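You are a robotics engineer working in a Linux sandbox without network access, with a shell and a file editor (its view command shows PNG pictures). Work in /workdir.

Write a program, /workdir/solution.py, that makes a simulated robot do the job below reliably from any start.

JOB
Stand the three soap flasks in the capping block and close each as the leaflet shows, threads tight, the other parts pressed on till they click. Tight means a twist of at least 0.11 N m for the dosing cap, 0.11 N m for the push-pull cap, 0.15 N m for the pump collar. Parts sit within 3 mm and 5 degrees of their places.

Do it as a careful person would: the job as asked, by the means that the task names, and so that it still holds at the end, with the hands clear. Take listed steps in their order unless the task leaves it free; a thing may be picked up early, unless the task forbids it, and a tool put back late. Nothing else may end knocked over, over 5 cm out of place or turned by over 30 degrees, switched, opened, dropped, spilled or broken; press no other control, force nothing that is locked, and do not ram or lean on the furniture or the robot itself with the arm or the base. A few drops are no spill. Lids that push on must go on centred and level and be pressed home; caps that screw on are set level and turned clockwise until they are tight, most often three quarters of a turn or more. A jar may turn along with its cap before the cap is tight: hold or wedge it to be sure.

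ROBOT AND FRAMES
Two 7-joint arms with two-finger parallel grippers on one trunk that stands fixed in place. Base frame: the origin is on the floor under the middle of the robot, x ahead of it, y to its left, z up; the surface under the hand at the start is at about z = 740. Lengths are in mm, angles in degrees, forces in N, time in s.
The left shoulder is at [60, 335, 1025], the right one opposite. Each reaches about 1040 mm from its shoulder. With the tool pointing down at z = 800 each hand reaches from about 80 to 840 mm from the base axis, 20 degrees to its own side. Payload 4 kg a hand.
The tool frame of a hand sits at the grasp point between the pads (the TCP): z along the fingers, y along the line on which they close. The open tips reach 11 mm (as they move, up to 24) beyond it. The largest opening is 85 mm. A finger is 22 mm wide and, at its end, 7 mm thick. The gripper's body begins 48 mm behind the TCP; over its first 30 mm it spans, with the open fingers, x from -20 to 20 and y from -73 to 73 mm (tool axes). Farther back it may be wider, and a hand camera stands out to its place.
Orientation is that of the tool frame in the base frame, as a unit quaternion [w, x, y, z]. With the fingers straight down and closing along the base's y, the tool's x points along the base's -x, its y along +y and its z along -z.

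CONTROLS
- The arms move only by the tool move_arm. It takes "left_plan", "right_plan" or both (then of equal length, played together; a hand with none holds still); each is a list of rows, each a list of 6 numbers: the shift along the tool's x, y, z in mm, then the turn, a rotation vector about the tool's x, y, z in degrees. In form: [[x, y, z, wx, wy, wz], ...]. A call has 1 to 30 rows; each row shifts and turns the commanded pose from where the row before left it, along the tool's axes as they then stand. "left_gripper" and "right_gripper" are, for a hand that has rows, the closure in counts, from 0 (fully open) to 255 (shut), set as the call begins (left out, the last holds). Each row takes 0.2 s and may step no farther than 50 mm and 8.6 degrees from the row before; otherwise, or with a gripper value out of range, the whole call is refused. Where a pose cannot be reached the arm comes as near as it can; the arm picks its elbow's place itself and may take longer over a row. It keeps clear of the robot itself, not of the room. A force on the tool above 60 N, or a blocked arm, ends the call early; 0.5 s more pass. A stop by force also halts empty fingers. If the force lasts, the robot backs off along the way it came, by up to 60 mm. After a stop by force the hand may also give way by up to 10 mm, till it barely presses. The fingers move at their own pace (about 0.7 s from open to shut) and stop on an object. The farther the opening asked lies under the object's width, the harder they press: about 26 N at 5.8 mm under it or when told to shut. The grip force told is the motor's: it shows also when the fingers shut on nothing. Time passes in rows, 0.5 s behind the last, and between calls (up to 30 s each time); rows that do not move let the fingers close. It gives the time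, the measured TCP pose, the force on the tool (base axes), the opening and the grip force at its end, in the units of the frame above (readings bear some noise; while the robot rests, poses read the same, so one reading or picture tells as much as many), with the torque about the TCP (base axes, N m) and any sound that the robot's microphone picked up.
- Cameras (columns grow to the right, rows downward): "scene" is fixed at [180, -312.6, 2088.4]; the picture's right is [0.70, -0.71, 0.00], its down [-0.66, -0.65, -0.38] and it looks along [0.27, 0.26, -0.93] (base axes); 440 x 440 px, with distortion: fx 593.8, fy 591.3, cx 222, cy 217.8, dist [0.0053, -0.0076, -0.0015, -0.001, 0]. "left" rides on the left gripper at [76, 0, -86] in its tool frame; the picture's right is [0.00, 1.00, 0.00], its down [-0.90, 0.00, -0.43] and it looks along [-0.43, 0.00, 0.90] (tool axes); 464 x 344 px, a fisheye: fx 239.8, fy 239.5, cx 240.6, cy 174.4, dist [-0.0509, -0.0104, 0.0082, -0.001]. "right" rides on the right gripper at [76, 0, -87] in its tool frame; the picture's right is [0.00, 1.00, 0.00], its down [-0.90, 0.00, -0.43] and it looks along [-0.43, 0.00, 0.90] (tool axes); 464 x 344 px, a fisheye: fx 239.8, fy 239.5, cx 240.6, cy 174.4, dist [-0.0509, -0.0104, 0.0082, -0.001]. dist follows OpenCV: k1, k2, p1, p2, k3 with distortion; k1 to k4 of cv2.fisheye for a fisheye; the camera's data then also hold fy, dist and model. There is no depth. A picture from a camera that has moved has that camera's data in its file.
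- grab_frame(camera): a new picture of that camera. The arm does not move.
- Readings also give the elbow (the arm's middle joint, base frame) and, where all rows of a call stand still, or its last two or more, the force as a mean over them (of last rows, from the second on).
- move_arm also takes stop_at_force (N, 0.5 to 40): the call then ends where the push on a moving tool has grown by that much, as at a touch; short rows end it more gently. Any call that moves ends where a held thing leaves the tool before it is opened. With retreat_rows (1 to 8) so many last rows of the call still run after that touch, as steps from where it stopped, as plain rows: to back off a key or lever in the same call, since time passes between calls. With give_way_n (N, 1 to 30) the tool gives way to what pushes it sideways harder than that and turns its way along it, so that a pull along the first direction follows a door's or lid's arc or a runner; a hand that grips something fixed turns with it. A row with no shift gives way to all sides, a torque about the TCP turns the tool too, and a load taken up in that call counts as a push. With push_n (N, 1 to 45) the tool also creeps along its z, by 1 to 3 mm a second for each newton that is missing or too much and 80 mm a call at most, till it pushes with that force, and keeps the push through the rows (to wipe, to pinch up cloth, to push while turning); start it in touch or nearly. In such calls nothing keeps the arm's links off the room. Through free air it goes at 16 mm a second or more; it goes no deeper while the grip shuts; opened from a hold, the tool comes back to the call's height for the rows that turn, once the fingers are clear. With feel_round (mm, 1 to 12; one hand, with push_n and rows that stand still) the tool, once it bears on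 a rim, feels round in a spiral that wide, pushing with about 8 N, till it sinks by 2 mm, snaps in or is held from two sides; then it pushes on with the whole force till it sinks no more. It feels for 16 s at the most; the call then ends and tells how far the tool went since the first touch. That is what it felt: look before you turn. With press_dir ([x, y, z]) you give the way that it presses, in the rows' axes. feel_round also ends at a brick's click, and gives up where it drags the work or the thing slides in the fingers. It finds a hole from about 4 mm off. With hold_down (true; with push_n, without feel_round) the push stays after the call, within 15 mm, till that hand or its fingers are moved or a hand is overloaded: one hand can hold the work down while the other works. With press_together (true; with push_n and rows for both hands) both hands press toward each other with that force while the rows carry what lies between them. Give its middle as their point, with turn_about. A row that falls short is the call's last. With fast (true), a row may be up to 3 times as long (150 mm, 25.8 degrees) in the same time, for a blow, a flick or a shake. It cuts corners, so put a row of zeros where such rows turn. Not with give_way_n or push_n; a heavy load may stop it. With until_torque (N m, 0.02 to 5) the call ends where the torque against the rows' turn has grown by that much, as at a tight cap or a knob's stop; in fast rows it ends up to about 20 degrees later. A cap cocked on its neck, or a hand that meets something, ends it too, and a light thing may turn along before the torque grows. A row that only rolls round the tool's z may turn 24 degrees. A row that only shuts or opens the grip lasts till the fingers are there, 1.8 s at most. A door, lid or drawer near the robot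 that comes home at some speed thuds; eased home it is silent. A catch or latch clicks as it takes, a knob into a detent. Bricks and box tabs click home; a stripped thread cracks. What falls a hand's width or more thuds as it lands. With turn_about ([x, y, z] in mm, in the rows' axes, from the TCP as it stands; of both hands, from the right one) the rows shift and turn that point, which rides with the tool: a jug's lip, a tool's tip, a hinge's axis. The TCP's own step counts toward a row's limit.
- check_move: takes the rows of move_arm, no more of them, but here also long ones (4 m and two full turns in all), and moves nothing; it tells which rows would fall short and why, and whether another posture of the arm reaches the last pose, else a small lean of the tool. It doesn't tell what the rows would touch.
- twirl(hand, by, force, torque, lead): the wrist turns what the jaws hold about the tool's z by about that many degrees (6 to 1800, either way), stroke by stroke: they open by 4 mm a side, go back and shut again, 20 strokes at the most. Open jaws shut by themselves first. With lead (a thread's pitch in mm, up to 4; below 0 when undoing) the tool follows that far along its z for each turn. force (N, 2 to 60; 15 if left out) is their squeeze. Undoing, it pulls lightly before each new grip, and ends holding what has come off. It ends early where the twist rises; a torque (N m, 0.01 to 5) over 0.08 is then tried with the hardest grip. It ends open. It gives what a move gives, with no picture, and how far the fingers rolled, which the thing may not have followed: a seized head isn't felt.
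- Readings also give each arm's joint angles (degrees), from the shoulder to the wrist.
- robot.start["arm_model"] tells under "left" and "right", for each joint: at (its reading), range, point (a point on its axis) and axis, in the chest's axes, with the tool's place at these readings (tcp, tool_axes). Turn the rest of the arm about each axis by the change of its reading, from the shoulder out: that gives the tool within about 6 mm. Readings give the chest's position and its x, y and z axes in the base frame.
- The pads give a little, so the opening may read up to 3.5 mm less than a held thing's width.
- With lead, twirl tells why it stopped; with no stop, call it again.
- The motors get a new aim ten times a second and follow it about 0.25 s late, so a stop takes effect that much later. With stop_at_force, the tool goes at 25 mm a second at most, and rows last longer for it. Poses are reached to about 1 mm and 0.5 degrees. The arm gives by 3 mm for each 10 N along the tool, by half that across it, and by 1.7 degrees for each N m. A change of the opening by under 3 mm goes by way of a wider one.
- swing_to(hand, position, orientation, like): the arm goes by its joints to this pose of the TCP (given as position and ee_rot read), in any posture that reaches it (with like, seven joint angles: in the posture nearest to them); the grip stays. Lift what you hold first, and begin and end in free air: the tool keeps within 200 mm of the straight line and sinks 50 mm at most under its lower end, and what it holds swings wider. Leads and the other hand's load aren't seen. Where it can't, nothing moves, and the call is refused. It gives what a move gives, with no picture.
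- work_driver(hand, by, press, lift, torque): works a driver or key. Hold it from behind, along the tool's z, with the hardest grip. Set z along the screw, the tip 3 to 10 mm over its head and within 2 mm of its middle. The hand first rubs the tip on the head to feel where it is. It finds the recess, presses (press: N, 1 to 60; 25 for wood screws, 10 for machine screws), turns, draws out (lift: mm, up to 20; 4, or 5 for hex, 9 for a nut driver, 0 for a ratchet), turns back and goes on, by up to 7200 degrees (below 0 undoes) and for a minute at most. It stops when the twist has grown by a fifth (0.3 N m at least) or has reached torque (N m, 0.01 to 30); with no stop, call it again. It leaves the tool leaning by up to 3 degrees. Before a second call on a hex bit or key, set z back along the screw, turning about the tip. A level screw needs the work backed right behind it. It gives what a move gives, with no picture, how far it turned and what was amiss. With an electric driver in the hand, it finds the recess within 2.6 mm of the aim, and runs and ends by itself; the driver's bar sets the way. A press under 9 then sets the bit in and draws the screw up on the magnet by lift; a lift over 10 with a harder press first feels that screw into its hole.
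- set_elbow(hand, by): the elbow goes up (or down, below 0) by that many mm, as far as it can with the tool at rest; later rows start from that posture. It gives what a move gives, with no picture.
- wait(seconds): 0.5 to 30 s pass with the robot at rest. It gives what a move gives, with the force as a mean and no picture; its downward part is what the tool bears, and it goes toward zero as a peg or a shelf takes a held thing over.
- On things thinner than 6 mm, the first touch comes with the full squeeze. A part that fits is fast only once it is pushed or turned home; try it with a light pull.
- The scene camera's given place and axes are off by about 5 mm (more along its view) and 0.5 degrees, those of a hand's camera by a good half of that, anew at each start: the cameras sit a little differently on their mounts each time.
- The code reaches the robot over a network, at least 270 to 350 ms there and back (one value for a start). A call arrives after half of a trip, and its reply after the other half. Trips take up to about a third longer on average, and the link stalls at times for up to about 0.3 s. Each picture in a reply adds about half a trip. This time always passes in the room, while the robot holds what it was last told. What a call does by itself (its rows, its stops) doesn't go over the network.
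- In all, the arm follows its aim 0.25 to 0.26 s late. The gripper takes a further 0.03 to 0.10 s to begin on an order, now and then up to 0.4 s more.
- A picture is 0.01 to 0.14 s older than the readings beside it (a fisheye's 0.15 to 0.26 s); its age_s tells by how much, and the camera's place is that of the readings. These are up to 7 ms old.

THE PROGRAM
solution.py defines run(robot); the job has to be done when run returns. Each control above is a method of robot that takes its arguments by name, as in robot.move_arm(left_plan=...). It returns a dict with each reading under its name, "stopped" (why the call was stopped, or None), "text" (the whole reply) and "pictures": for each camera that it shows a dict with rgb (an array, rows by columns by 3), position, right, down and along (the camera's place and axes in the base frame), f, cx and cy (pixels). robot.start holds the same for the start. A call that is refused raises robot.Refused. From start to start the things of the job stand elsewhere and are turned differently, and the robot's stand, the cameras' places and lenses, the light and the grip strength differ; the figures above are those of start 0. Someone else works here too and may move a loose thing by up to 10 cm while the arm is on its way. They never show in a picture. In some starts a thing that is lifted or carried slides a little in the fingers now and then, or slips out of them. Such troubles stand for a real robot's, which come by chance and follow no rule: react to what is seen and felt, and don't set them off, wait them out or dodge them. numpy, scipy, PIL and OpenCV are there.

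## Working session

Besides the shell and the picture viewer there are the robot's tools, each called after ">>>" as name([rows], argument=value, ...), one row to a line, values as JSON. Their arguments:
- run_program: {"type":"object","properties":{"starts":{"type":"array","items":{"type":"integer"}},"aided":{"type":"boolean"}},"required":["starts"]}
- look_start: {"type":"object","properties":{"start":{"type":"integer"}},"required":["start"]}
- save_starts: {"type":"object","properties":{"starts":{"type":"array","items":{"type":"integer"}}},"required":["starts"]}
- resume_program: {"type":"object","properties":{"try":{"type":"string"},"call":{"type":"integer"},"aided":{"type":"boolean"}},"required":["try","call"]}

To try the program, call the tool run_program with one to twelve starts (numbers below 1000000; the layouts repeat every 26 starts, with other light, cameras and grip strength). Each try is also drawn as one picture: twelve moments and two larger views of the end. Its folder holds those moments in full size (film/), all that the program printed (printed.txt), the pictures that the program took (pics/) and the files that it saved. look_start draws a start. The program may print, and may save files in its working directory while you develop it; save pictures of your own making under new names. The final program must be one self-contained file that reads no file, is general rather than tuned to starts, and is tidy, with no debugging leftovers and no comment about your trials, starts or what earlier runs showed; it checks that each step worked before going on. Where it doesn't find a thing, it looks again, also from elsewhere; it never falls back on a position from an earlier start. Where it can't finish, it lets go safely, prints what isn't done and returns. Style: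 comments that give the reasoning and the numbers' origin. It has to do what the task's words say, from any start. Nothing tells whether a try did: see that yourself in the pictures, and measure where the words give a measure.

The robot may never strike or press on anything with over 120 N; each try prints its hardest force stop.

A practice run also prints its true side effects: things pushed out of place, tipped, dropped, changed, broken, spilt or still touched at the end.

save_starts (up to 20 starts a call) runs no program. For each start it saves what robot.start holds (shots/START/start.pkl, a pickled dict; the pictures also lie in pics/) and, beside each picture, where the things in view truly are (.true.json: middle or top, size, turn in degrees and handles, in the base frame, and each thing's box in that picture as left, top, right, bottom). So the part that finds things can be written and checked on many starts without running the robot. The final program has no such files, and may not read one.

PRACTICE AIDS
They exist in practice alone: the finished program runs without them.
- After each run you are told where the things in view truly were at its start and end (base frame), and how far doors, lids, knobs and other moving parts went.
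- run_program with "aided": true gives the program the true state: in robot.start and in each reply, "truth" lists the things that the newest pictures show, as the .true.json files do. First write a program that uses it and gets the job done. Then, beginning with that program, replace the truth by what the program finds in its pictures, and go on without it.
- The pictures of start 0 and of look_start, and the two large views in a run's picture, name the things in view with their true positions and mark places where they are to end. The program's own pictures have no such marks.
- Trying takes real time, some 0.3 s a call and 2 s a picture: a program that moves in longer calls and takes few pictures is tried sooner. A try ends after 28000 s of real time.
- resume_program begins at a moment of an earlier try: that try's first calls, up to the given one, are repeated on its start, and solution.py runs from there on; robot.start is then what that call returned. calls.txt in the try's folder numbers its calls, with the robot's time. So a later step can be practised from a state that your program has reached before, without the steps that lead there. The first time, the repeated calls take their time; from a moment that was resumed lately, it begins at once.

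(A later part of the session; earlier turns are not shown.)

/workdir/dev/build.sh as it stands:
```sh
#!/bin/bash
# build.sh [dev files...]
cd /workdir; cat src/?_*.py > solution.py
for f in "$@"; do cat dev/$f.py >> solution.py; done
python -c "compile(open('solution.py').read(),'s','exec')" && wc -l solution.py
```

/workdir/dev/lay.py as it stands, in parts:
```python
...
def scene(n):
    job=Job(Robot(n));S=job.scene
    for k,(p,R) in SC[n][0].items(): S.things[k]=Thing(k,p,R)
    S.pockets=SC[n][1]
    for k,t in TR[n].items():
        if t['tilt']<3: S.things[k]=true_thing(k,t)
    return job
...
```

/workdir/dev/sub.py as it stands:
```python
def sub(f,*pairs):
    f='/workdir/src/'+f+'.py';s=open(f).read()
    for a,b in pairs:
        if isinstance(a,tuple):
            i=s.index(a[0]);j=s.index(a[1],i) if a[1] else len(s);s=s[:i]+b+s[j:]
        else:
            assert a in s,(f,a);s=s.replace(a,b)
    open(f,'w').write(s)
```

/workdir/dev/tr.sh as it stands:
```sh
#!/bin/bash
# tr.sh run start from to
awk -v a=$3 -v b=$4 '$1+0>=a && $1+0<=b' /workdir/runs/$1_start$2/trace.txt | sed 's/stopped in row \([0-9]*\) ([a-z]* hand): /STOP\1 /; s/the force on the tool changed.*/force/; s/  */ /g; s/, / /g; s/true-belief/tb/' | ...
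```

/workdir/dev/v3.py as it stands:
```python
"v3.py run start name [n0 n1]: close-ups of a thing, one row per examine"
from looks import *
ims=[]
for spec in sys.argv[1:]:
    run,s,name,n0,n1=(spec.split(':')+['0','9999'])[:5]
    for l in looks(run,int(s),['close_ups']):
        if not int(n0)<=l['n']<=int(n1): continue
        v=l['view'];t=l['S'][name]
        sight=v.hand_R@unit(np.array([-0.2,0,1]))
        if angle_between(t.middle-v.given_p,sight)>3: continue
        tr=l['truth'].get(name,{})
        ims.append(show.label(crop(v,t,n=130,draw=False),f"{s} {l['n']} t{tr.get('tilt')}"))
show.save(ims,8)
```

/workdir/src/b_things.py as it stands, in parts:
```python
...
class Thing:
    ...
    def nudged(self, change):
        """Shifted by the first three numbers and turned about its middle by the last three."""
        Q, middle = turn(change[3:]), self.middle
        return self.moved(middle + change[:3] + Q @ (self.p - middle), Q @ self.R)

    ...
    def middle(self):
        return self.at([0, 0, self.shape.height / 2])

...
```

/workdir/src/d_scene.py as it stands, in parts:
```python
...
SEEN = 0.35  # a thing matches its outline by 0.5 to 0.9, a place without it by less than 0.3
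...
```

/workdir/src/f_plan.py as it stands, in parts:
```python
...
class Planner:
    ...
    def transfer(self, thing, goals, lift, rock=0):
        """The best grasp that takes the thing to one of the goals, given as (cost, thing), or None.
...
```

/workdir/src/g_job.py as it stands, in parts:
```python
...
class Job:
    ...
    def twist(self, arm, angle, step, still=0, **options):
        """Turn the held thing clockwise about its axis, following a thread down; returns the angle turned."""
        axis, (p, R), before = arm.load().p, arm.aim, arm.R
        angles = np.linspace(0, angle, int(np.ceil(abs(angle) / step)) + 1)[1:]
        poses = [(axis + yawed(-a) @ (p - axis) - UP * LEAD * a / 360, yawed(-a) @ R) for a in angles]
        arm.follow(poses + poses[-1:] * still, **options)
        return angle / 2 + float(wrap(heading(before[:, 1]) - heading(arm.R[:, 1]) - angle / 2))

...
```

>>> run_program(starts=[0,2,5,11,12,15], aided=true)

```text
start 0: the program ran to its end; ended at 1297 s after 433 calls; force stops 0; side effects: none; picture: runs/026_start0/film.png
truly, at the start (base frame, mm): laundry soap flask middle [619.0, 311.0, 800.0], turned -8.0 degrees; dish soap flask middle [510.0, 414.0, 800.0], turned -93.0 degrees; hand soap flask middle [706.0, 233.0, 800.0], turned -177.0 degrees; pump body middle [701.0, -259.0, 811.0], turned -90.0 degrees; pouring insert middle [708.0, 84.0, 753.0], turned -89.0 degrees; dosing cap middle [800.0, -216.0, 760.0], turned 60.0 degrees; push-pull cap middle [363.0, -44.0, 758.0], turned -80.0 degrees; push-pull nozzle middle [457.0, 15.0, 749.0], turned -148.0 degrees; dust cover middle [471.0, 100.0, 754.0], turned -159.0 degrees; pump collar middle [591.0, -338.0, 749.0], turned 144.0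 degrees; pump head middle [559.0, -267.0, 762.0], turned -105.0 degrees; closure board middle [633.0, -197.0, 789.0], turned -90.0 degrees
truly, at the end (base frame, mm): laundry soap flask middle [619.0, 311.0, 800.0], turned -8.0 degrees; dish soap flask middle [510.0, 414.0, 800.0], turned -93.0 degrees; hand soap flask middle [611.0, 16.0, 808.0], turned 91.0 degrees; pump body middle [611.0, 15.0, 841.0], turned -43.0 degrees; pouring insert middle [708.0, 84.0, 753.0], turned -89.0 degrees; dosing cap middle [800.0, -216.0, 760.0], turned 60.0 degrees; push-pull cap middle [363.0, -44.0, 758.0], turned -80.0 degrees; push-pull nozzle middle [457.0, 15.0, 749.0], turned -148.0 degrees; dust cover middle [471.0, 100.0, 754.0], turned -159.0 degrees; pump collar middle [611.0, 16.0, 864.0], turned -22.0 degrees; pump head middle [601.0, 15.0, 899.0], turned -88.0 degrees; closure board middle [632.0, -197.0, 789.0], turned -90.0 degrees
[109 t294] DROP pump head [ 571.7 -265.9  835.3]
[111 t296] pump head: the pump head slipped out of the fingers
[148 t415] pump head: the pump head is not where it was
[201 t553] pump head: the fingertips do not feel the pump head
[207 t568] pump head: the pump head is not seen on its seat
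[247 t706] pump head: the pump head is not where it was
[341 t1000] pump head: nowhere to be seen: pump head
[433 t1297] The three flasks stand in the block and are closed.

start 2: the program ran to its end; ended at 429 s after 149 calls; force stops 0; side effects: none; picture: runs/026_start2/film.png
truly, at the start (base frame, mm): laundry soap flask middle [758.0, 361.0, 800.0], turned -147.0 degrees; dish soap flask middle [698.0, 189.0, 800.0], turned 116.0 degrees; hand soap flask middle [621.0, 321.0, 800.0], turned -78.0 degrees; pump body middle [701.0, -359.0, 811.0], turned -90.0 degrees; pouring insert middle [491.0, -368.0, 753.0], turned -46.0 degrees; dosing cap middle [699.0, -121.0, 760.0], turned 37.0 degrees; push-pull cap middle [653.0, -484.0, 758.0], turned 162.0 degrees; push-pull nozzle middle [486.0, -297.0, 749.0], turned 99.0 degrees; dust cover middle [466.0, -60.0, 754.0], turned -56.0 degrees; pump collar middle [856.0, -193.0, 749.0], turned 6.0 degrees; pump head middle [606.0, -351.0, 762.0], turned 104.0 degrees; closure board middle [633.0, -297.0, 789.0], turned -90.0 degrees
truly, at the end (base frame, mm): laundry soap flask middle [610.0, 84.0, 808.0], turned -89.0 degrees; dish soap flask middle [698.0, 189.0, 800.0], turned 116.0 degrees; hand soap flask middle [621.0, 321.0, 800.0], turned -78.0 degrees; pump body middle [701.0, -359.0, 811.0], turned -90.0 degrees; pouring insert middle [610.0, 84.0, 873.0], turned -170.0 degrees; dosing cap middle [699.0, -121.0, 760.0], turned 37.0 degrees; push-pull cap middle [653.0, -484.0, 758.0], turned 162.0 degrees; push-pull nozzle middle [486.0, -297.0, 749.0], turned 99.0 degrees; dust cover middle [466.0, -60.0, 754.0], turned -56.0 degrees; pump collar middle [856.0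, -193.0, 749.0], turned 6.0 degrees; pump head middle [606.0, -351.0, 762.0], turned 104.0 degrees; closure board middle [633.0, -297.0, 789.0], turned -90.0 degrees
[46 t139] DROP insert [ 498.1 -366.3  849.6]
[48 t141] insert: the insert slipped out of the fingers
[149 t429] The three flasks stand in the block and are closed.

start 5: the program ran to its end; ended at 457 s after 157 calls; force stops 0; side effects: none; picture: runs/026_start5/film.png
truly, at the start (base frame, mm): laundry soap flask middle [672.0, 270.0, 800.0], turned -123.0 degrees; dish soap flask middle [714.0, 442.0, 800.0], turned -149.0 degrees; hand soap flask middle [421.0, 321.0, 800.0], turned -145.0 degrees; pump body middle [746.0, -318.0, 811.0], turned -93.0 degrees; pouring insert middle [579.0, 114.0, 753.0], turned -112.0 degrees; dosing cap middle [587.0, -334.0, 770.0], turned 110.0 degrees; push-pull cap middle [895.0, -388.0, 758.0], turned -26.0 degrees; push-pull nozzle middle [928.0, -202.0, 749.0], turned 176.0 degrees; dust cover middle [583.0, 18.0, 754.0], turned -16.0 degrees; pump collar middle [485.0, -289.0, 749.0], turned -147.0 degrees; pump head middle [638.0, -112.0, 752.0], turned -123.0 degrees; closure board middle [681.0, -253.0, 789.0], turned -93.0 degrees
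truly, at the end (base frame, mm): laundry soap flask middle [672.0, 270.0, 800.0], turned -123.0 degrees; dish soap flask middle [714.0, 442.0, 800.0], turned -149.0 degrees; hand soap flask middle [660.0, -35.0, 808.0], turned -90.0 degrees; pump body middle [661.0, -35.0, 841.0], turned -68.0 degrees; pouring insert middle [579.0, 114.0, 753.0], turned -112.0 degrees; dosing cap middle [587.0, -334.0, 770.0], turned 110.0 degrees; push-pull cap middle [895.0, -388.0, 758.0], turned -26.0 degrees; push-pull nozzle middle [928.0, -202.0, 749.0], turned 176.0 degrees; dust cover middle [583.0, 18.0, 754.0], turned -16.0 degrees; pump collar middle [660.0, -35.0, 864.0], turned 90.0 degrees; pump head middle [651.0, -35.0, 899.0], turned -90.0 degrees; closure board middle [681.0, -253.0, 789.0], turned -93.0 degrees
[117 t348] DROP pump head [ 652.6 -115.6  879.2]
[119 t351] pump head: the pump head slipped out of the fingers
[157 t457] The three flasks stand in the block and are closed.

start 11: the program ran to its end; ended at 626 s after 225 calls; force stops 0; side effects: none; picture: runs/026_start11/film.png
truly, at the start (base frame, mm): laundry soap flask middle [675.0, 203.0, 800.0], turned -51.0 degrees; dish soap flask middle [522.0, 204.0, 800.0], turned -152.0 degrees; hand soap flask middle [556.0, 378.0, 800.0], turned -71.0 degrees; pump body middle [691.0, -347.0, 811.0], turned -86.0 degrees; pouring insert middle [466.0, -356.0, 753.0], turned -165.0 degrees; dosing cap middle [832.0, -463.0, 760.0], turned -137.0 degrees; push-pull cap middle [444.0, -49.0, 758.0], turned 91.0 degrees; push-pull nozzle middle [424.0, -413.0, 749.0], turned 154.0 degrees; dust cover middle [827.0, -330.0, 754.0], turned 98.0 degrees; pump collar middle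 [489.0, 9.0, 749.0], turned -64.0 degrees; pump head middle [612.0, -193.0, 762.0], turned -122.0 degrees; closure board middle [619.0, -289.0, 789.0], turned -86.0 degrees
truly, at the end (base frame, mm): laundry soap flask middle [675.0, 203.0, 800.0], turned -51.0 degrees; dish soap flask middle [522.0, 204.0, 800.0], turned -152.0 degrees; hand soap flask middle [610.0, -85.0, 808.0], turned -93.0 degrees; pump body middle [611.0, -85.0, 841.0], turned -60.0 degrees; pouring insert middle [466.0, -356.0, 753.0], turned -165.0 degrees; dosing cap middle [832.0, -463.0, 760.0], turned -137.0 degrees; push-pull cap middle [444.0, -49.0, 758.0], turned 91.0 degrees; push-pull nozzle middle [424.0, -413.0, 749.0], turned 154.0 degrees; dust cover middle [827.0, -330.0, 754.0], turned 98.0 degrees; pump collar middle [610.0, -85.0, 864.0], turned 88.0 degrees; pump head middle [601.0, -85.0, 899.0], turned -90.0 degrees; closure board middle [619.0, -289.0, 789.0], turned -87.0 degrees
[128 t353] DROP pump head [ 625.8 -196.4  873.7]
[130 t356] pump head: the pump head slipped out of the fingers
[225 t626] The three flasks stand in the block and are closed.

start 12: the program ran to its end; ended at 394 s after 162 calls; force stops 0; side effects: none; picture: runs/026_start12/film.png
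truly, at the start (base frame, mm): laundry soap flask middle [742.0, 204.0, 800.0], turned 14.0 degrees; dish soap flask middle [539.0, 174.0, 800.0], turned 157.0 degrees; hand soap flask middle [561.0, 60.0, 800.0], turned -44.0 degrees; pump body middle [751.0, -309.0, 811.0], turned -90.0 degrees; pouring insert middle [707.0, -94.0, 753.0], turned 124.0 degrees; dosing cap middle [928.0, -297.0, 760.0], turned 31.0 degrees; push-pull cap middle [631.0, -276.0, 768.0], turned -108.0 degrees; push-pull nozzle middle [557.0, -74.0, 749.0], turned 94.0 degrees; dust cover middle [485.0, -6.0, 754.0], turned -99.0 degrees; pump collar middle [538.0, -320.0, 749.0], turned 45.0 degrees; pump head middle [771.0, -26.0, 752.0], turned -62.0 degrees; closure board middle [683.0, -247.0, 789.0], turned -90.0 degrees
truly, at the end (base frame, mm): laundry soap flask middle [742.0, 204.0, 800.0], turned 14.0 degrees; dish soap flask middle [539.0, 174.0, 800.0], turned 157.0 degrees; hand soap flask middle [660.0, -35.0, 808.0], turned -95.0 degrees; pump body middle [660.0, -35.0, 841.0], turned -69.0 degrees; pouring insert middle [481.0, -100.0, 753.0], turned 142.0 degrees; dosing cap middle [928.0, -297.0, 760.0], turned 31.0 degrees; push-pull cap middle [631.0, -276.0, 768.0], turned -108.0 degrees; push-pull nozzle middle [557.0, -74.0, 749.0], turned 94.0 degrees; dust cover middle [485.0, -6.0, 754.0], turned -99.0 degrees; pump collar middle [660.0, -35.0, 864.0], turned -126.0 degrees; pump head middle [651.0, -35.0, 900.0], turned -90.0 degrees; closure board middle [683.0, -247.0, 789.0], turned -90.0 degrees
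[162 t394] The three flasks stand in the block and are closed.

start 15: the program ran to its end; ended at 489 s after 177 calls; force stops 0; side effects: none; picture: runs/026_start15/film.png
truly, at the start (base frame, mm): laundry soap flask middle [582.0, 410.0, 800.0], turned -25.0 degrees; dish soap flask middle [543.0, 281.0, 800.0], turned 114.0 degrees; hand soap flask middle [691.0, 379.0, 800.0], turned 4.0 degrees; pump body middle [701.0, -259.0, 811.0], turned -90.0 degrees; pouring insert middle [513.0, -308.0, 753.0], turned 29.0 degrees; dosing cap middle [851.0, -96.0, 760.0], turned 97.0 degrees; push-pull cap middle [726.0, -341.0, 758.0], turned 118.0 degrees; push-pull nozzle middle [522.0, 82.0, 749.0], turned -162.0 degrees; dust cover middle [681.0, -8.0, 754.0], turned -157.0 degrees; pump collar middle [471.0, -232.0, 749.0], turned -119.0 degrees; pump head middle [626.0, -359.0, 752.0], turned -31.0 degrees; closure board middle [633.0, -197.0, 789.0], turned -90.0 degrees; closure leaflet middle [867.0, 180.0, 873.0], turned -82.0 degrees
truly, at the end (base frame, mm): laundry soap flask middle [582.0, 410.0, 800.0], turned -25.0 degrees; dish soap flask middle [611.0, 100.0, 808.0], turned 90.0 degrees; hand soap flask middle [691.0, 379.0, 800.0], turned 4.0 degrees; pump body middle [701.0, -259.0, 811.0], turned -90.0 degrees; pouring insert middle [513.0, -308.0, 753.0], turned 29.0 degrees; dosing cap middle [851.0, -96.0, 760.0], turned 97.0 degrees; push-pull cap middle [611.0, 100.0, 871.0], turned 9.0 degrees; push-pull nozzle middle [522.0, 82.0, 749.0], turned -162.0 degrees; dust cover middle [481.0, 0.0, 754.0], turned -156.0 degrees; pump collar middle [471.0, -232.0, 749.0], turned -119.0 degrees; pump head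 middle [626.0, -359.0, 752.0], turned -31.0 degrees; closure board middle [633.0, -197.0, 789.0], turned -90.0 degrees
[57 t162] DROP push-pull cap [ 728.3 -342.3  848.6]
[59 t165] push-pull cap: the push-pull cap slipped out of the fingers
[89 t249] DROP push-pull cap [ 730.3 -343.2  870.3]
[91 t252] push-pull cap: the push-pull cap slipped out of the fingers
[116 t322] push-pull cap: the push-pull cap is not where it was
[177 t489] The three flasks stand in the block and are closed.
```

```bash
cd /workdir/dev; ./tr.sh 026 0 111 440 200 | grep -v ' \. ' | cut -c1-200; ./tr.sh 026 0 186 203 150 | grep ' \. '; python v3.py '026:0:pump head:111:440'
```

```text
111 t296 PRINT pump head: the pump head slipped out of the fingers
133 t360 TRACK blue flask match 0.65 ('err' array([-0.2 0.2 0. ]))
133 t360 TRACK green flask match 0.47 ('err' array([-0.8 1.  0. ]))
133 t360 TRACK insert match 0.93 ('err' array([ 0.2 0.4 -0. ]))
133 t360 TRACK dosing cap match 0.96 ('err' array([1.1 0.5 0. ]))
133 t360 TRACK push-pull cap match 0.62 ('err' array([1.3 1.1 0. ]))
133 t360 TRACK nozzle match 0.82 ('err' array([0.5 0.3 0. ]))
133 t360 TRACK dust cover match 0.65 ('err' array([-0.2 1.3 0. ]))
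136 t372 LOOK close_ups pump head tb [-2.5 2.2 -2.5] tool [ 3.2 -2.5 0.5] tilt 35 yaw -104.0 foot 735.0
139 t380 LOOK close_ups pump head tb [-2.5 2.2 -2.5] tool [3.8 1.4 1. ] tilt 35 yaw -104.0 foot 735.0
142 t392 LOOK close_ups pump head tb [-2.5 2.2 -2.5] tool [-0.9 2.5 3.2] tilt 35 yaw -104.0 foot 735.0
145 t396 LOOK close_ups pump head tb [-2.5 2.2 -2.5] tool [-3.5 0.3 2.2] tilt 35 yaw -104.0 foot 735.0
145 t396 == MOUNT pump head
145 t396 PICK pump head right lean 12/12 cost 8 open 40 from [ 562.6 -267.3 749.5] tilt 0 to [610.7 16.1 887. ] held [-6.3 0. 38.6]
148 t415 LOOK sight pump head tb [-3.6 2.3 -2.5] tool [3.1 2.2 3.2] tilt 35 yaw -104.0 foot 735.0
148 t415 TRACK pump head None None
148 t415 PRINT pump head: the pump head is not where it was
170 t469 TRACK blue flask match 0.67 ('err' array([-0.1 0.3 0. ]))
170 t469 TRACK green flask match 0.47 ('err' array([-0.8 1.2 0. ]))
170 t469 TRACK insert match 0.93 ('err' array([ 0.2 0.6 -0. ]))
170 t469 TRACK dosing cap match 0.94 ('err' array([1.  0.7 0. ]))
170 t469 TRACK push-pull cap match 0.63 ('err' array([1.4 1.  0. ]))
170 t469 TRACK nozzle match 0.83 ('err' array([0.6 0.3 0. ]))
170 t469 TRACK dust cover match 0.64 ('err' array([-0.1 1.2 0. ]))
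173 t480 LOOK close_ups pump head tb [-2.5 1.9 -2.5] tool [ 3.1 -2.5 0.7] tilt 35 yaw -104.0 foot 735.0
176 t488 LOOK close_ups pump head tb [-2.5 1.9 -2.5] tool [3.7 1.2 1. ] tilt 35 yaw -104.0 foot 735.0
179 t500 LOOK close_ups pump head tb [-2.5 1.9 -2.5] tool [-0.7 2.5 3.1] tilt 35 yaw -104.0 foot 735.0
182 t504 LOOK close_ups pump head tb [-2.5 1.9 -2.5] tool [-3.3 0.4 2.2] tilt 35 yaw -104.0 foot 735.0
182 t504 == MOUNT pump head
182 t504 PICK pump head right lean 0/0 cost 7 open 40 from [ 562.4 -267.5 749.5] tilt 0 to [610.7 16.1 887. ] held [ 0. 0. 37.6]
185 t516 LOOK sight pump head tb [-3.4 2.5 -2.5] tool [-3.3 -2.6 2.5] tilt 35 yaw -104.0 foot 735.0
185 t516 TRACK pump head None None
201 t553 PRINT pump head: the fingertips do not feel the pump head
204 t562 LOOK close_ups pump head tb [ -54.7 -32.8 -145.9] tool [-68.1 -31.4 140.5] tilt 180 yaw 16.0 foot 740.0
207 t568 LOOK close_ups pump head tb [ -54.7 -32.8 -145.9] tool [135.6 -33.3 76.6] tilt 180 yaw 16.0 foot 740.0
207 t568 TRACK pump head None None
207 t568 PRINT pump head: the pump head is not seen on its seat
228 t620 TRACK blue flask match 0.67 ('err' array([-0.4 0.3 0. ]))
228 t620 TRACK green flask match 0.47 ('err' array([-1.1 0.9 0. ]))
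228 t620 TRACK insert match 0.94 ('err' array([ 0.2 0.5 -0. ]))
228 t620 TRACK dosing cap match 0.95 ('err' array([1.  0.3 0. ]))
228 t620 TRACK push-pull cap match 0.64 ('err' array([1.3 1.  0. ]))
228 t620 TRACK nozzle match 0.82 ('err' array([0.6 0.2 0. ]))
228 t620 TRACK dust cover match 0.65 ('err' array([-0.3 1.2 0. ]))
232 t636 LOOK close_ups pump head tb [2.2 9.6 1.5] tool [ 9.4 -0.4 -3.2] tilt 180 yaw 16.0 foot 740.0
235 t643 LOOK close_ups pump head tb [2.2 9.6 1.5] tool [-0.7 9.9 -1.4] tilt 180 yaw 16.0 foot 740.0
240 t674 LOOK close_ups pump head tb [2.2 9.6 1.5] tool [-8.5 0.4 5.2] tilt 180 yaw 16.0 foot 740.0
243 t680 LOOK close_ups pump head tb [2.2 9.6 1.5] tool [-0.3 -9.9 -1.6] tilt 180 yaw 16.0 foot 740.0
243 t680 == MOUNT pump head
243 t680 PICK pump head right lean 50/57 cost 34 open 29 from [557.6 -25.1 764. ] tilt 180 to [ 470.8 -143.9 747. ] held [-8.1 0. 21.2]
247 t706 LOOK sight pump head tb [-0.6 9.1 0. ] tool [-2.4 8.3 2.8] tilt 180 yaw 16.0 foot 740.0
247 t706 TRACK pump head None None
247 t706 PRINT pump head: the pump head is not where it was
269 t766 TRACK blue flask match 0.66 ('err' array([-0.2 0.1 0. ]))
269 t766 TRACK green flask match 0.49 ('err' array([-0.9 0.8 0. ]))
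269 t766 TRACK insert match 0.93 ('err' array([ 0.2 0.3 -0. ]))
269 t766 TRACK dosing cap match 0.96 ('err' array([1.  0.4 0. ]))
269 t766 TRACK push-pull cap match 0.63 ('err' array([1.4 0.7 0. ]))
269 t766 TRACK nozzle match 0.83 ('err' array([0.4 0.  0. ]))
269 t766 TRACK dust cover match 0.62 ('err' array([-0.7 1.  0. ]))
273 t780 LOOK close_ups pump head tb [3.1 9.8 1.5] tool [-3.8 -7.6 -6. ] tilt 180 yaw 16.0 foot 740.0
277 t794 LOOK close_ups pump head tb [3.1 9.8 1.5] tool [-1.2 10.3 -0.9] tilt 180 yaw 16.0 foot 740.0
280 t803 LOOK close_ups pump head tb [3.1 9.8 1.5] tool [-8.5 -3.1 5.2] tilt 180 yaw 16.0 foot 740.0
283 t809 LOOK close_ups pump head tb [3.1 9.8 1.5] tool [ 0.6 -10.3 -1.5] tilt 180 yaw 16.0 foot 740.0
303 t874 TRACK blue flask match 0.69 ('err' array([-0.4 0.1 0. ]))
303 t874 TRACK green flask match 0.62 ('err' array([0.3 0.5 0. ]))
303 t874 TRACK insert match 0.94 ('err' array([ 0.  0.6 -0. ]))
303 t874 TRACK dosing cap match 0.96 ('err' array([1.  0.5 0. ]))
303 t874 TRACK push-pull cap match 0.62 ('err' array([1.4 0.7 0. ]))
303 t874 TRACK nozzle match 0.90 ('err' array([0.6 0.3 0. ]))
303 t874 TRACK dust cover match 0.74 ('err' array([-0.4 0.4 0. ]))
306 t887 LOOK close_ups pump head tb [2.9 8.3 1.5] tool [ 8.4 0.7 -3. ] tilt 180 yaw 16.0 foot 740.0
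310 t894 LOOK close_ups pump head tb [2.9 8.3 1.5] tool [-1.5 8.8 -0.7] tilt 180 yaw 16.0 foot 740.0
313 t903 LOOK close_ups pump head tb [2.9 8.3 1.5] tool [-7.7 -0.7 4.4] tilt 180 yaw 16.0 foot 740.0
316 t910 LOOK close_ups pump head tb [2.9 8.3 1.5] tool [ 0.8 -8.7 -1.5] tilt 180 yaw 16.0 foot 740.0
328 t961 TRACK blue flask match 0.69 ('err' array([-0.3 0.4 0. ]))
328 t961 TRACK green flask match 0.62 ('err' array([0.3 0.5 0. ]))
328 t961 TRACK insert match 0.95 ('err' array([ 0.1 0.6 -0. ]))
328 t961 TRACK dosing cap match 0.96 ('err' array([1.  0.4 0. ]))
328 t961 TRACK push-pull cap match 0.62 ('err' array([1.4 0.7 0. ]))
328 t961 TRACK nozzle match 0.91 ('err' array([0.8 0.2 0. ]))
328 t961 TRACK dust cover match 0.80 ('err' array([0.1 0.5 0. ]))
331 t978 LOOK close_ups pump head tb [2.8 7.1 1.5] tool [ 7.2 0.8 -2.8] tilt 180 yaw 16.0 foot 740.0
335 t985 LOOK close_ups pump head tb [2.8 7.1 1.5] tool [-1.6 7.6 -0.6] tilt 180 yaw 16.0 foot 740.0
338 t994 LOOK close_ups pump head tb [2.8 7.1 1.5] tool [-6.8 -0.8 3.7] tilt 180 yaw 16.0 foot 740.0
341 t1000 LOOK close_ups pump head tb [2.8 7.1 1.5] tool [ 1. -7.5 -1.5] tilt 180 yaw 16.0 foot 740.0
341 t1000 PRINT pump head: nowhere to be seen: pump head
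363 t1070 TRACK blue flask match 0.66 ('err' array([-0.3 0.2 0. ]))
363 t1070 TRACK green flask match 0.48 ('err' array([-1.1 1.  0. ]))
363 t1070 TRACK insert match 0.93 ('err' array([ 0.1 0.5 -0. ]))
363 t1070 TRACK dosing cap match 0.95 ('err' array([1.  0.4 0. ]))
363 t1070 TRACK push-pull cap match 0.64 ('err' array([1.5 1.  0. ]))
363 t1070 TRACK nozzle match 0.84 ('err' array([0.4 0.2 0. ]))
363 t1070 TRACK dust cover match 0.65 ('err' array([-0.5 1.3 0. ]))
367 t1085 LOOK close_ups pump head tb [2.4 9.6 1.5] tool [ 9.5 -0.1 -3.2] tilt 180 yaw 16.0 foot 740.0
370 t1092 LOOK close_ups pump head tb [2.4 9.6 1.5] tool [-0.9 9.9 -1.3] tilt 180 yaw 16.0 foot 740.0
375 t1124 LOOK close_ups pump head tb [2.4 9.6 1.5] tool [-8.6 0.1 5.2] tilt 180 yaw 16.0 foot 740.0
379 t1132 LOOK close_ups pump head tb [2.4 9.6 1.5] tool [-5. -8.5 -1.9] tilt 180 yaw 16.0 foot 740.0
379 t1132 == MOUNT pump head
379 t1132 PICK pump head right lean 50/57 cost 41 open 29 from [557.3 -24.7 764. ] tilt 180 to [ 470.8 -143.9 747. ] held [-8.1 0. 21.2]
384 t1161 LOOK sight pump head tb [-0.3 8.7 0. ] tool [-2.4 7.9 2.9] tilt 180 yaw 16.0 foot 740.0
384 t1161 TRACK pump head None None
399 t1203 LOOK close_ups pump head tb [ 4. 11. -2.5] tool [ 0.8 11.7 2.6] tilt 73 yaw -153.0 foot 726.0
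402 t1213 LOOK close_ups pump head tb [ 4. 11. -2.5] tool [-7.4 -1. 9.4] tilt 73 yaw -153.0 foot 726.0
405 t1219 LOOK close_ups pump head tb [ 4. 11. -2.5] tool [ 2.3 -11.7 1.3] tilt 73 yaw -153.0 foot 726.0
408 t1225 LOOK close_ups pump head tb [ 4. 11. -2.5] tool [ 3.8 -11. 2.8] tilt 73 yaw -153.0 foot 726.0
408 t1225 PICK pump head left lean 1/72 cost 36 open 29 from [ 472. -142.6 747. ] tilt 73 to [610.7 16.1 887. ] held [ 1.3 -0. 23.4]
412 t1247 LOOK sight pump head tb [ 2.2 8.3 -2.5] tool [-2. -8.4 2.5] tilt 73 yaw -153.0 foot 726.0
412 t1247 TRACK pump head match 0.62 False
425 t1275 LOOK confirm pump head tb [-1.2 0.5 0. ] tool [ 0. -1.3 -0.1] tilt 1 yaw -88.0 foot 887.0
425 t1275 TRACK pump head None None
429 t1283 LOOK close_ups pump head tb [-1.2 0.5 0. ] tool [-1. -0.8 -0.1] tilt 1 yaw -88.0 foot 887.0
432 t1293 LOOK close_ups pump head tb [-1.2 0.5 0. ] tool [ 0.9 0.5 -0.8] tilt 1 yaw -88.0 foot 887.0
432 t1293 TRACK pump head match 0.56 ('err' array([ 1.1 -0.  -0. ]))
433 t1297 PRINT The three flasks stand in the block and are closed.
433 t1297 END cpu 262
186 t517 . sw r take_hold<pick 0 [561.9 -267.2 806.4] e [-0.5 0.3 -0.1] F [-0.3 -0.6 1.1] Tz 0.0 w 39.5 0.0 
187 t519 . mo r take_hold<pick 5 [563.0 -266.5 786.0] e [ 0.6 1. -1.1] F [0.3 0.2 0.4] Tz 0.0 w 39.5 0.1 
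188 t520 . mo r set_opening<grip 1 [563.4 -266.7 786.4] e [ 1. 0.8 -0.7] F [0.1 0.1 0.9] Tz 0.01 w 25.7 25.9 
189 t522 . mo r rise<pick 2 [562.0 -269.0 820.5] e [-0.4 -1.5 -1. ] F [0.9 -0.3 0.1] Tz -0.04 w 25.7 25.7 
190 t524 . sw r travel<set_on 0 [562.1 -268.7 980.4] e [0.1 0.3 0.4] F [0.1 0.5 0.4] Tz 0.03 w 25.7 25.7 
191 t532 . sw r travel<set_on 0 [609.9 16.0 965.5] e [-0.2 -0.1 -0. ] F [0.0 -0.5 0.0] Tz -0.03 w 25.7 25.8 
192 t534 . sw r set_on<mount 0 [610.0 15.9 947.7] e [-0.1 -0.2 0.2] F [-0.1 0.9 0.6] Tz -0.01 w 25.7 25.8 
193 t541 . mo r bear_down<set_on 30 [610.8 16.8 922.4] e [ 0.7 0.7 10.9] F [-0.9 -0.7 0.9] Tz -0.01 w 25.7 26.0 STOP30 force
194 t542 . mo r set_opening<release 1 [610.1 16.1 922.1] e [-0.7 -0.7 -0.3] F [-0.3 -0.2 -0.3] Tz 0.0 w 40.5 0.0 thud 
195 t543 . mo r let_go<mount 2 [610.1 16.4 942.8] e [-0.7 -0.4 0.4] F [-0.5 0.2 -0.3] Tz 0.01 w 40.5 0.0 
196 t544 . mo r rise<let_go 2 [611.0 17.0 977.3] e [ 0.2 0.2 -0.9] F [-0.2 0.6 -0.6] Tz -0.02 w 40.1 0.1 
197 t546 . mo r set_opening<fingertips_on 1 [610.8 17.2 977.0] e [ 0. 0.4 -1.2] F [-0.4 0.7 -0.1] Tz 0.0 w 0.0 19.5 
198 t547 . sw r travel<fingertips_on 0 [611.5 16.8 958.1] e [-0.2 -0. 0.2] F [0.8 -0.7 1.0] Tz 0.03 w 0.0 19.6 
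199 t548 . sw r fingertips_on<press_home 0 [611.8 17.0 947.4] e [ 0.1 0.2 -0.5] F [0.4 -0.6 -0.2] Tz -0.02 w 0.0 19.4 
200 t552 . mo r bear_down<fingertips_on 12 [611.2 17.2 926.2] e [-0.5 0.4 0.3] F [-0.2 -0.5 -0.1] Tz -0.02 w 0.0 19.3 
201 t553 . mo r rise<fingertips_on 2 [610.8 17.2 961.9] e [-0.9 0.4 1. ] F [0.9 -0.4 -0.7] Tz -0.02 w 0.0 19.6 
202 t555 . mo r set_opening<close_ups 1 [610.8 17.2 962.2] e [-0.9 0.4 1.3] F [-0.3 1.3 0.7] Tz 0.02 w 85.3 0.1 
203 t562 . sw r travel<close_ups 0 [588.7 -23.0 1008.6] e [-0.1 -0.2 0.2] F [0.6 0.4 0.1] Tz 0.0 w 85.3 0.1 
```

View /workdir/dev/a.png

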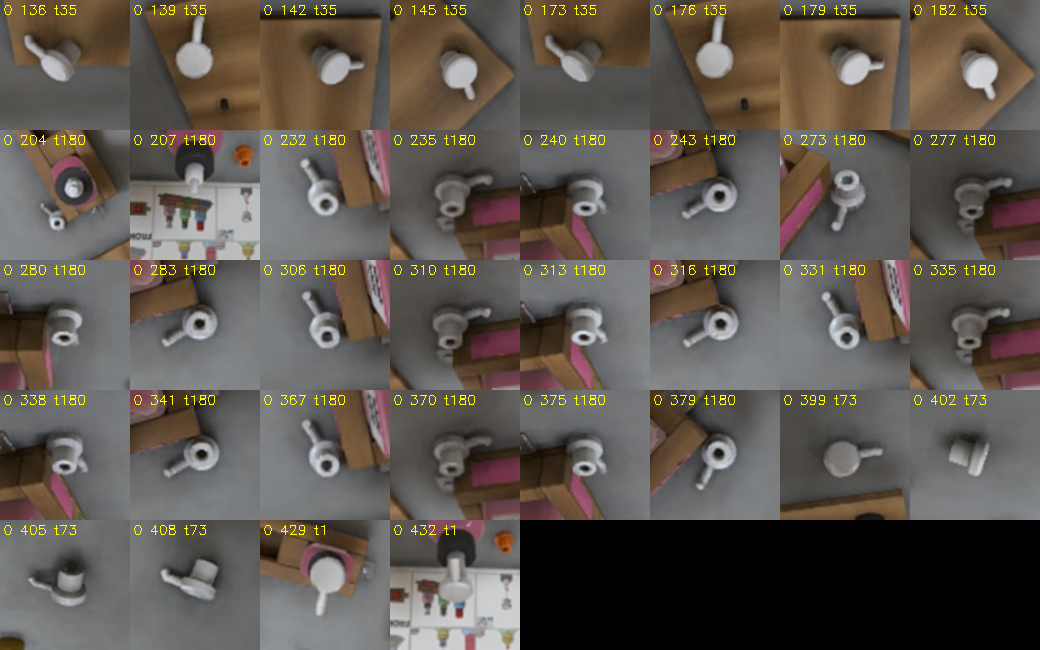

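```bash
cd /workdir/dev; cat > e.py <<'E'
from sub import sub
sub('g_job',
("            plan = self.planner.transfer(head, [(0, head.nudged(np.r_[0, 0, 0, 0, 0, -np.clip(error, -60, 60)]))], 0)\n",
 "            angle, play = np.clip(error, -60, 60), PLAY * np.sign(error)\n"
 "            plan = self.planner.transfer(head, [(0, head.nudged(np.r_[0, 0, 0, 0, 0, -angle - play]))], 0)\n"),
("            self.twist(arm, np.clip(error, -60, 60), 3, still=1)\n",
 "            self.twist(arm, angle + play, 3)\n            self.twist(arm, -play, 2, still=1)\n"),
("""                    # The flask has turned along to the walls of its pocket; this brings it back to the middle.
                    self.twist(arm, -5.5, 2, still=1)
""","                    self.twist(arm, -PLAY, 2, still=1)\n"),
("LEAD = 4.0  # pitch of the threads\n","LEAD = 4.0  # pitch of the threads\nPLAY = 5.5  # a flask turns along by this much, to the walls of its pocket; turning back as far centres it again\n"),
("            missing = [name for name in moved if self.scene[name].match < SEEN]","            missing = [name for name in moved if self.scene[name].match < FOUND]"),
("if thing.match < 0.25]","if thing.match < FOUND]"),
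)
sub('d_scene',("SEEN = 0.35  # a thing matches its outline by 0.5 to 0.9, a place without it by less than 0.3\n",
"# A thing matches its outline by 0.5 to 0.9, in deep shade by 0.3; a place without it by less than that.\nSEEN, FOUND = 0.35, 0.25\n"))
E
python e.py; ./build.sh tail
```

```text
2026 solution.py
```

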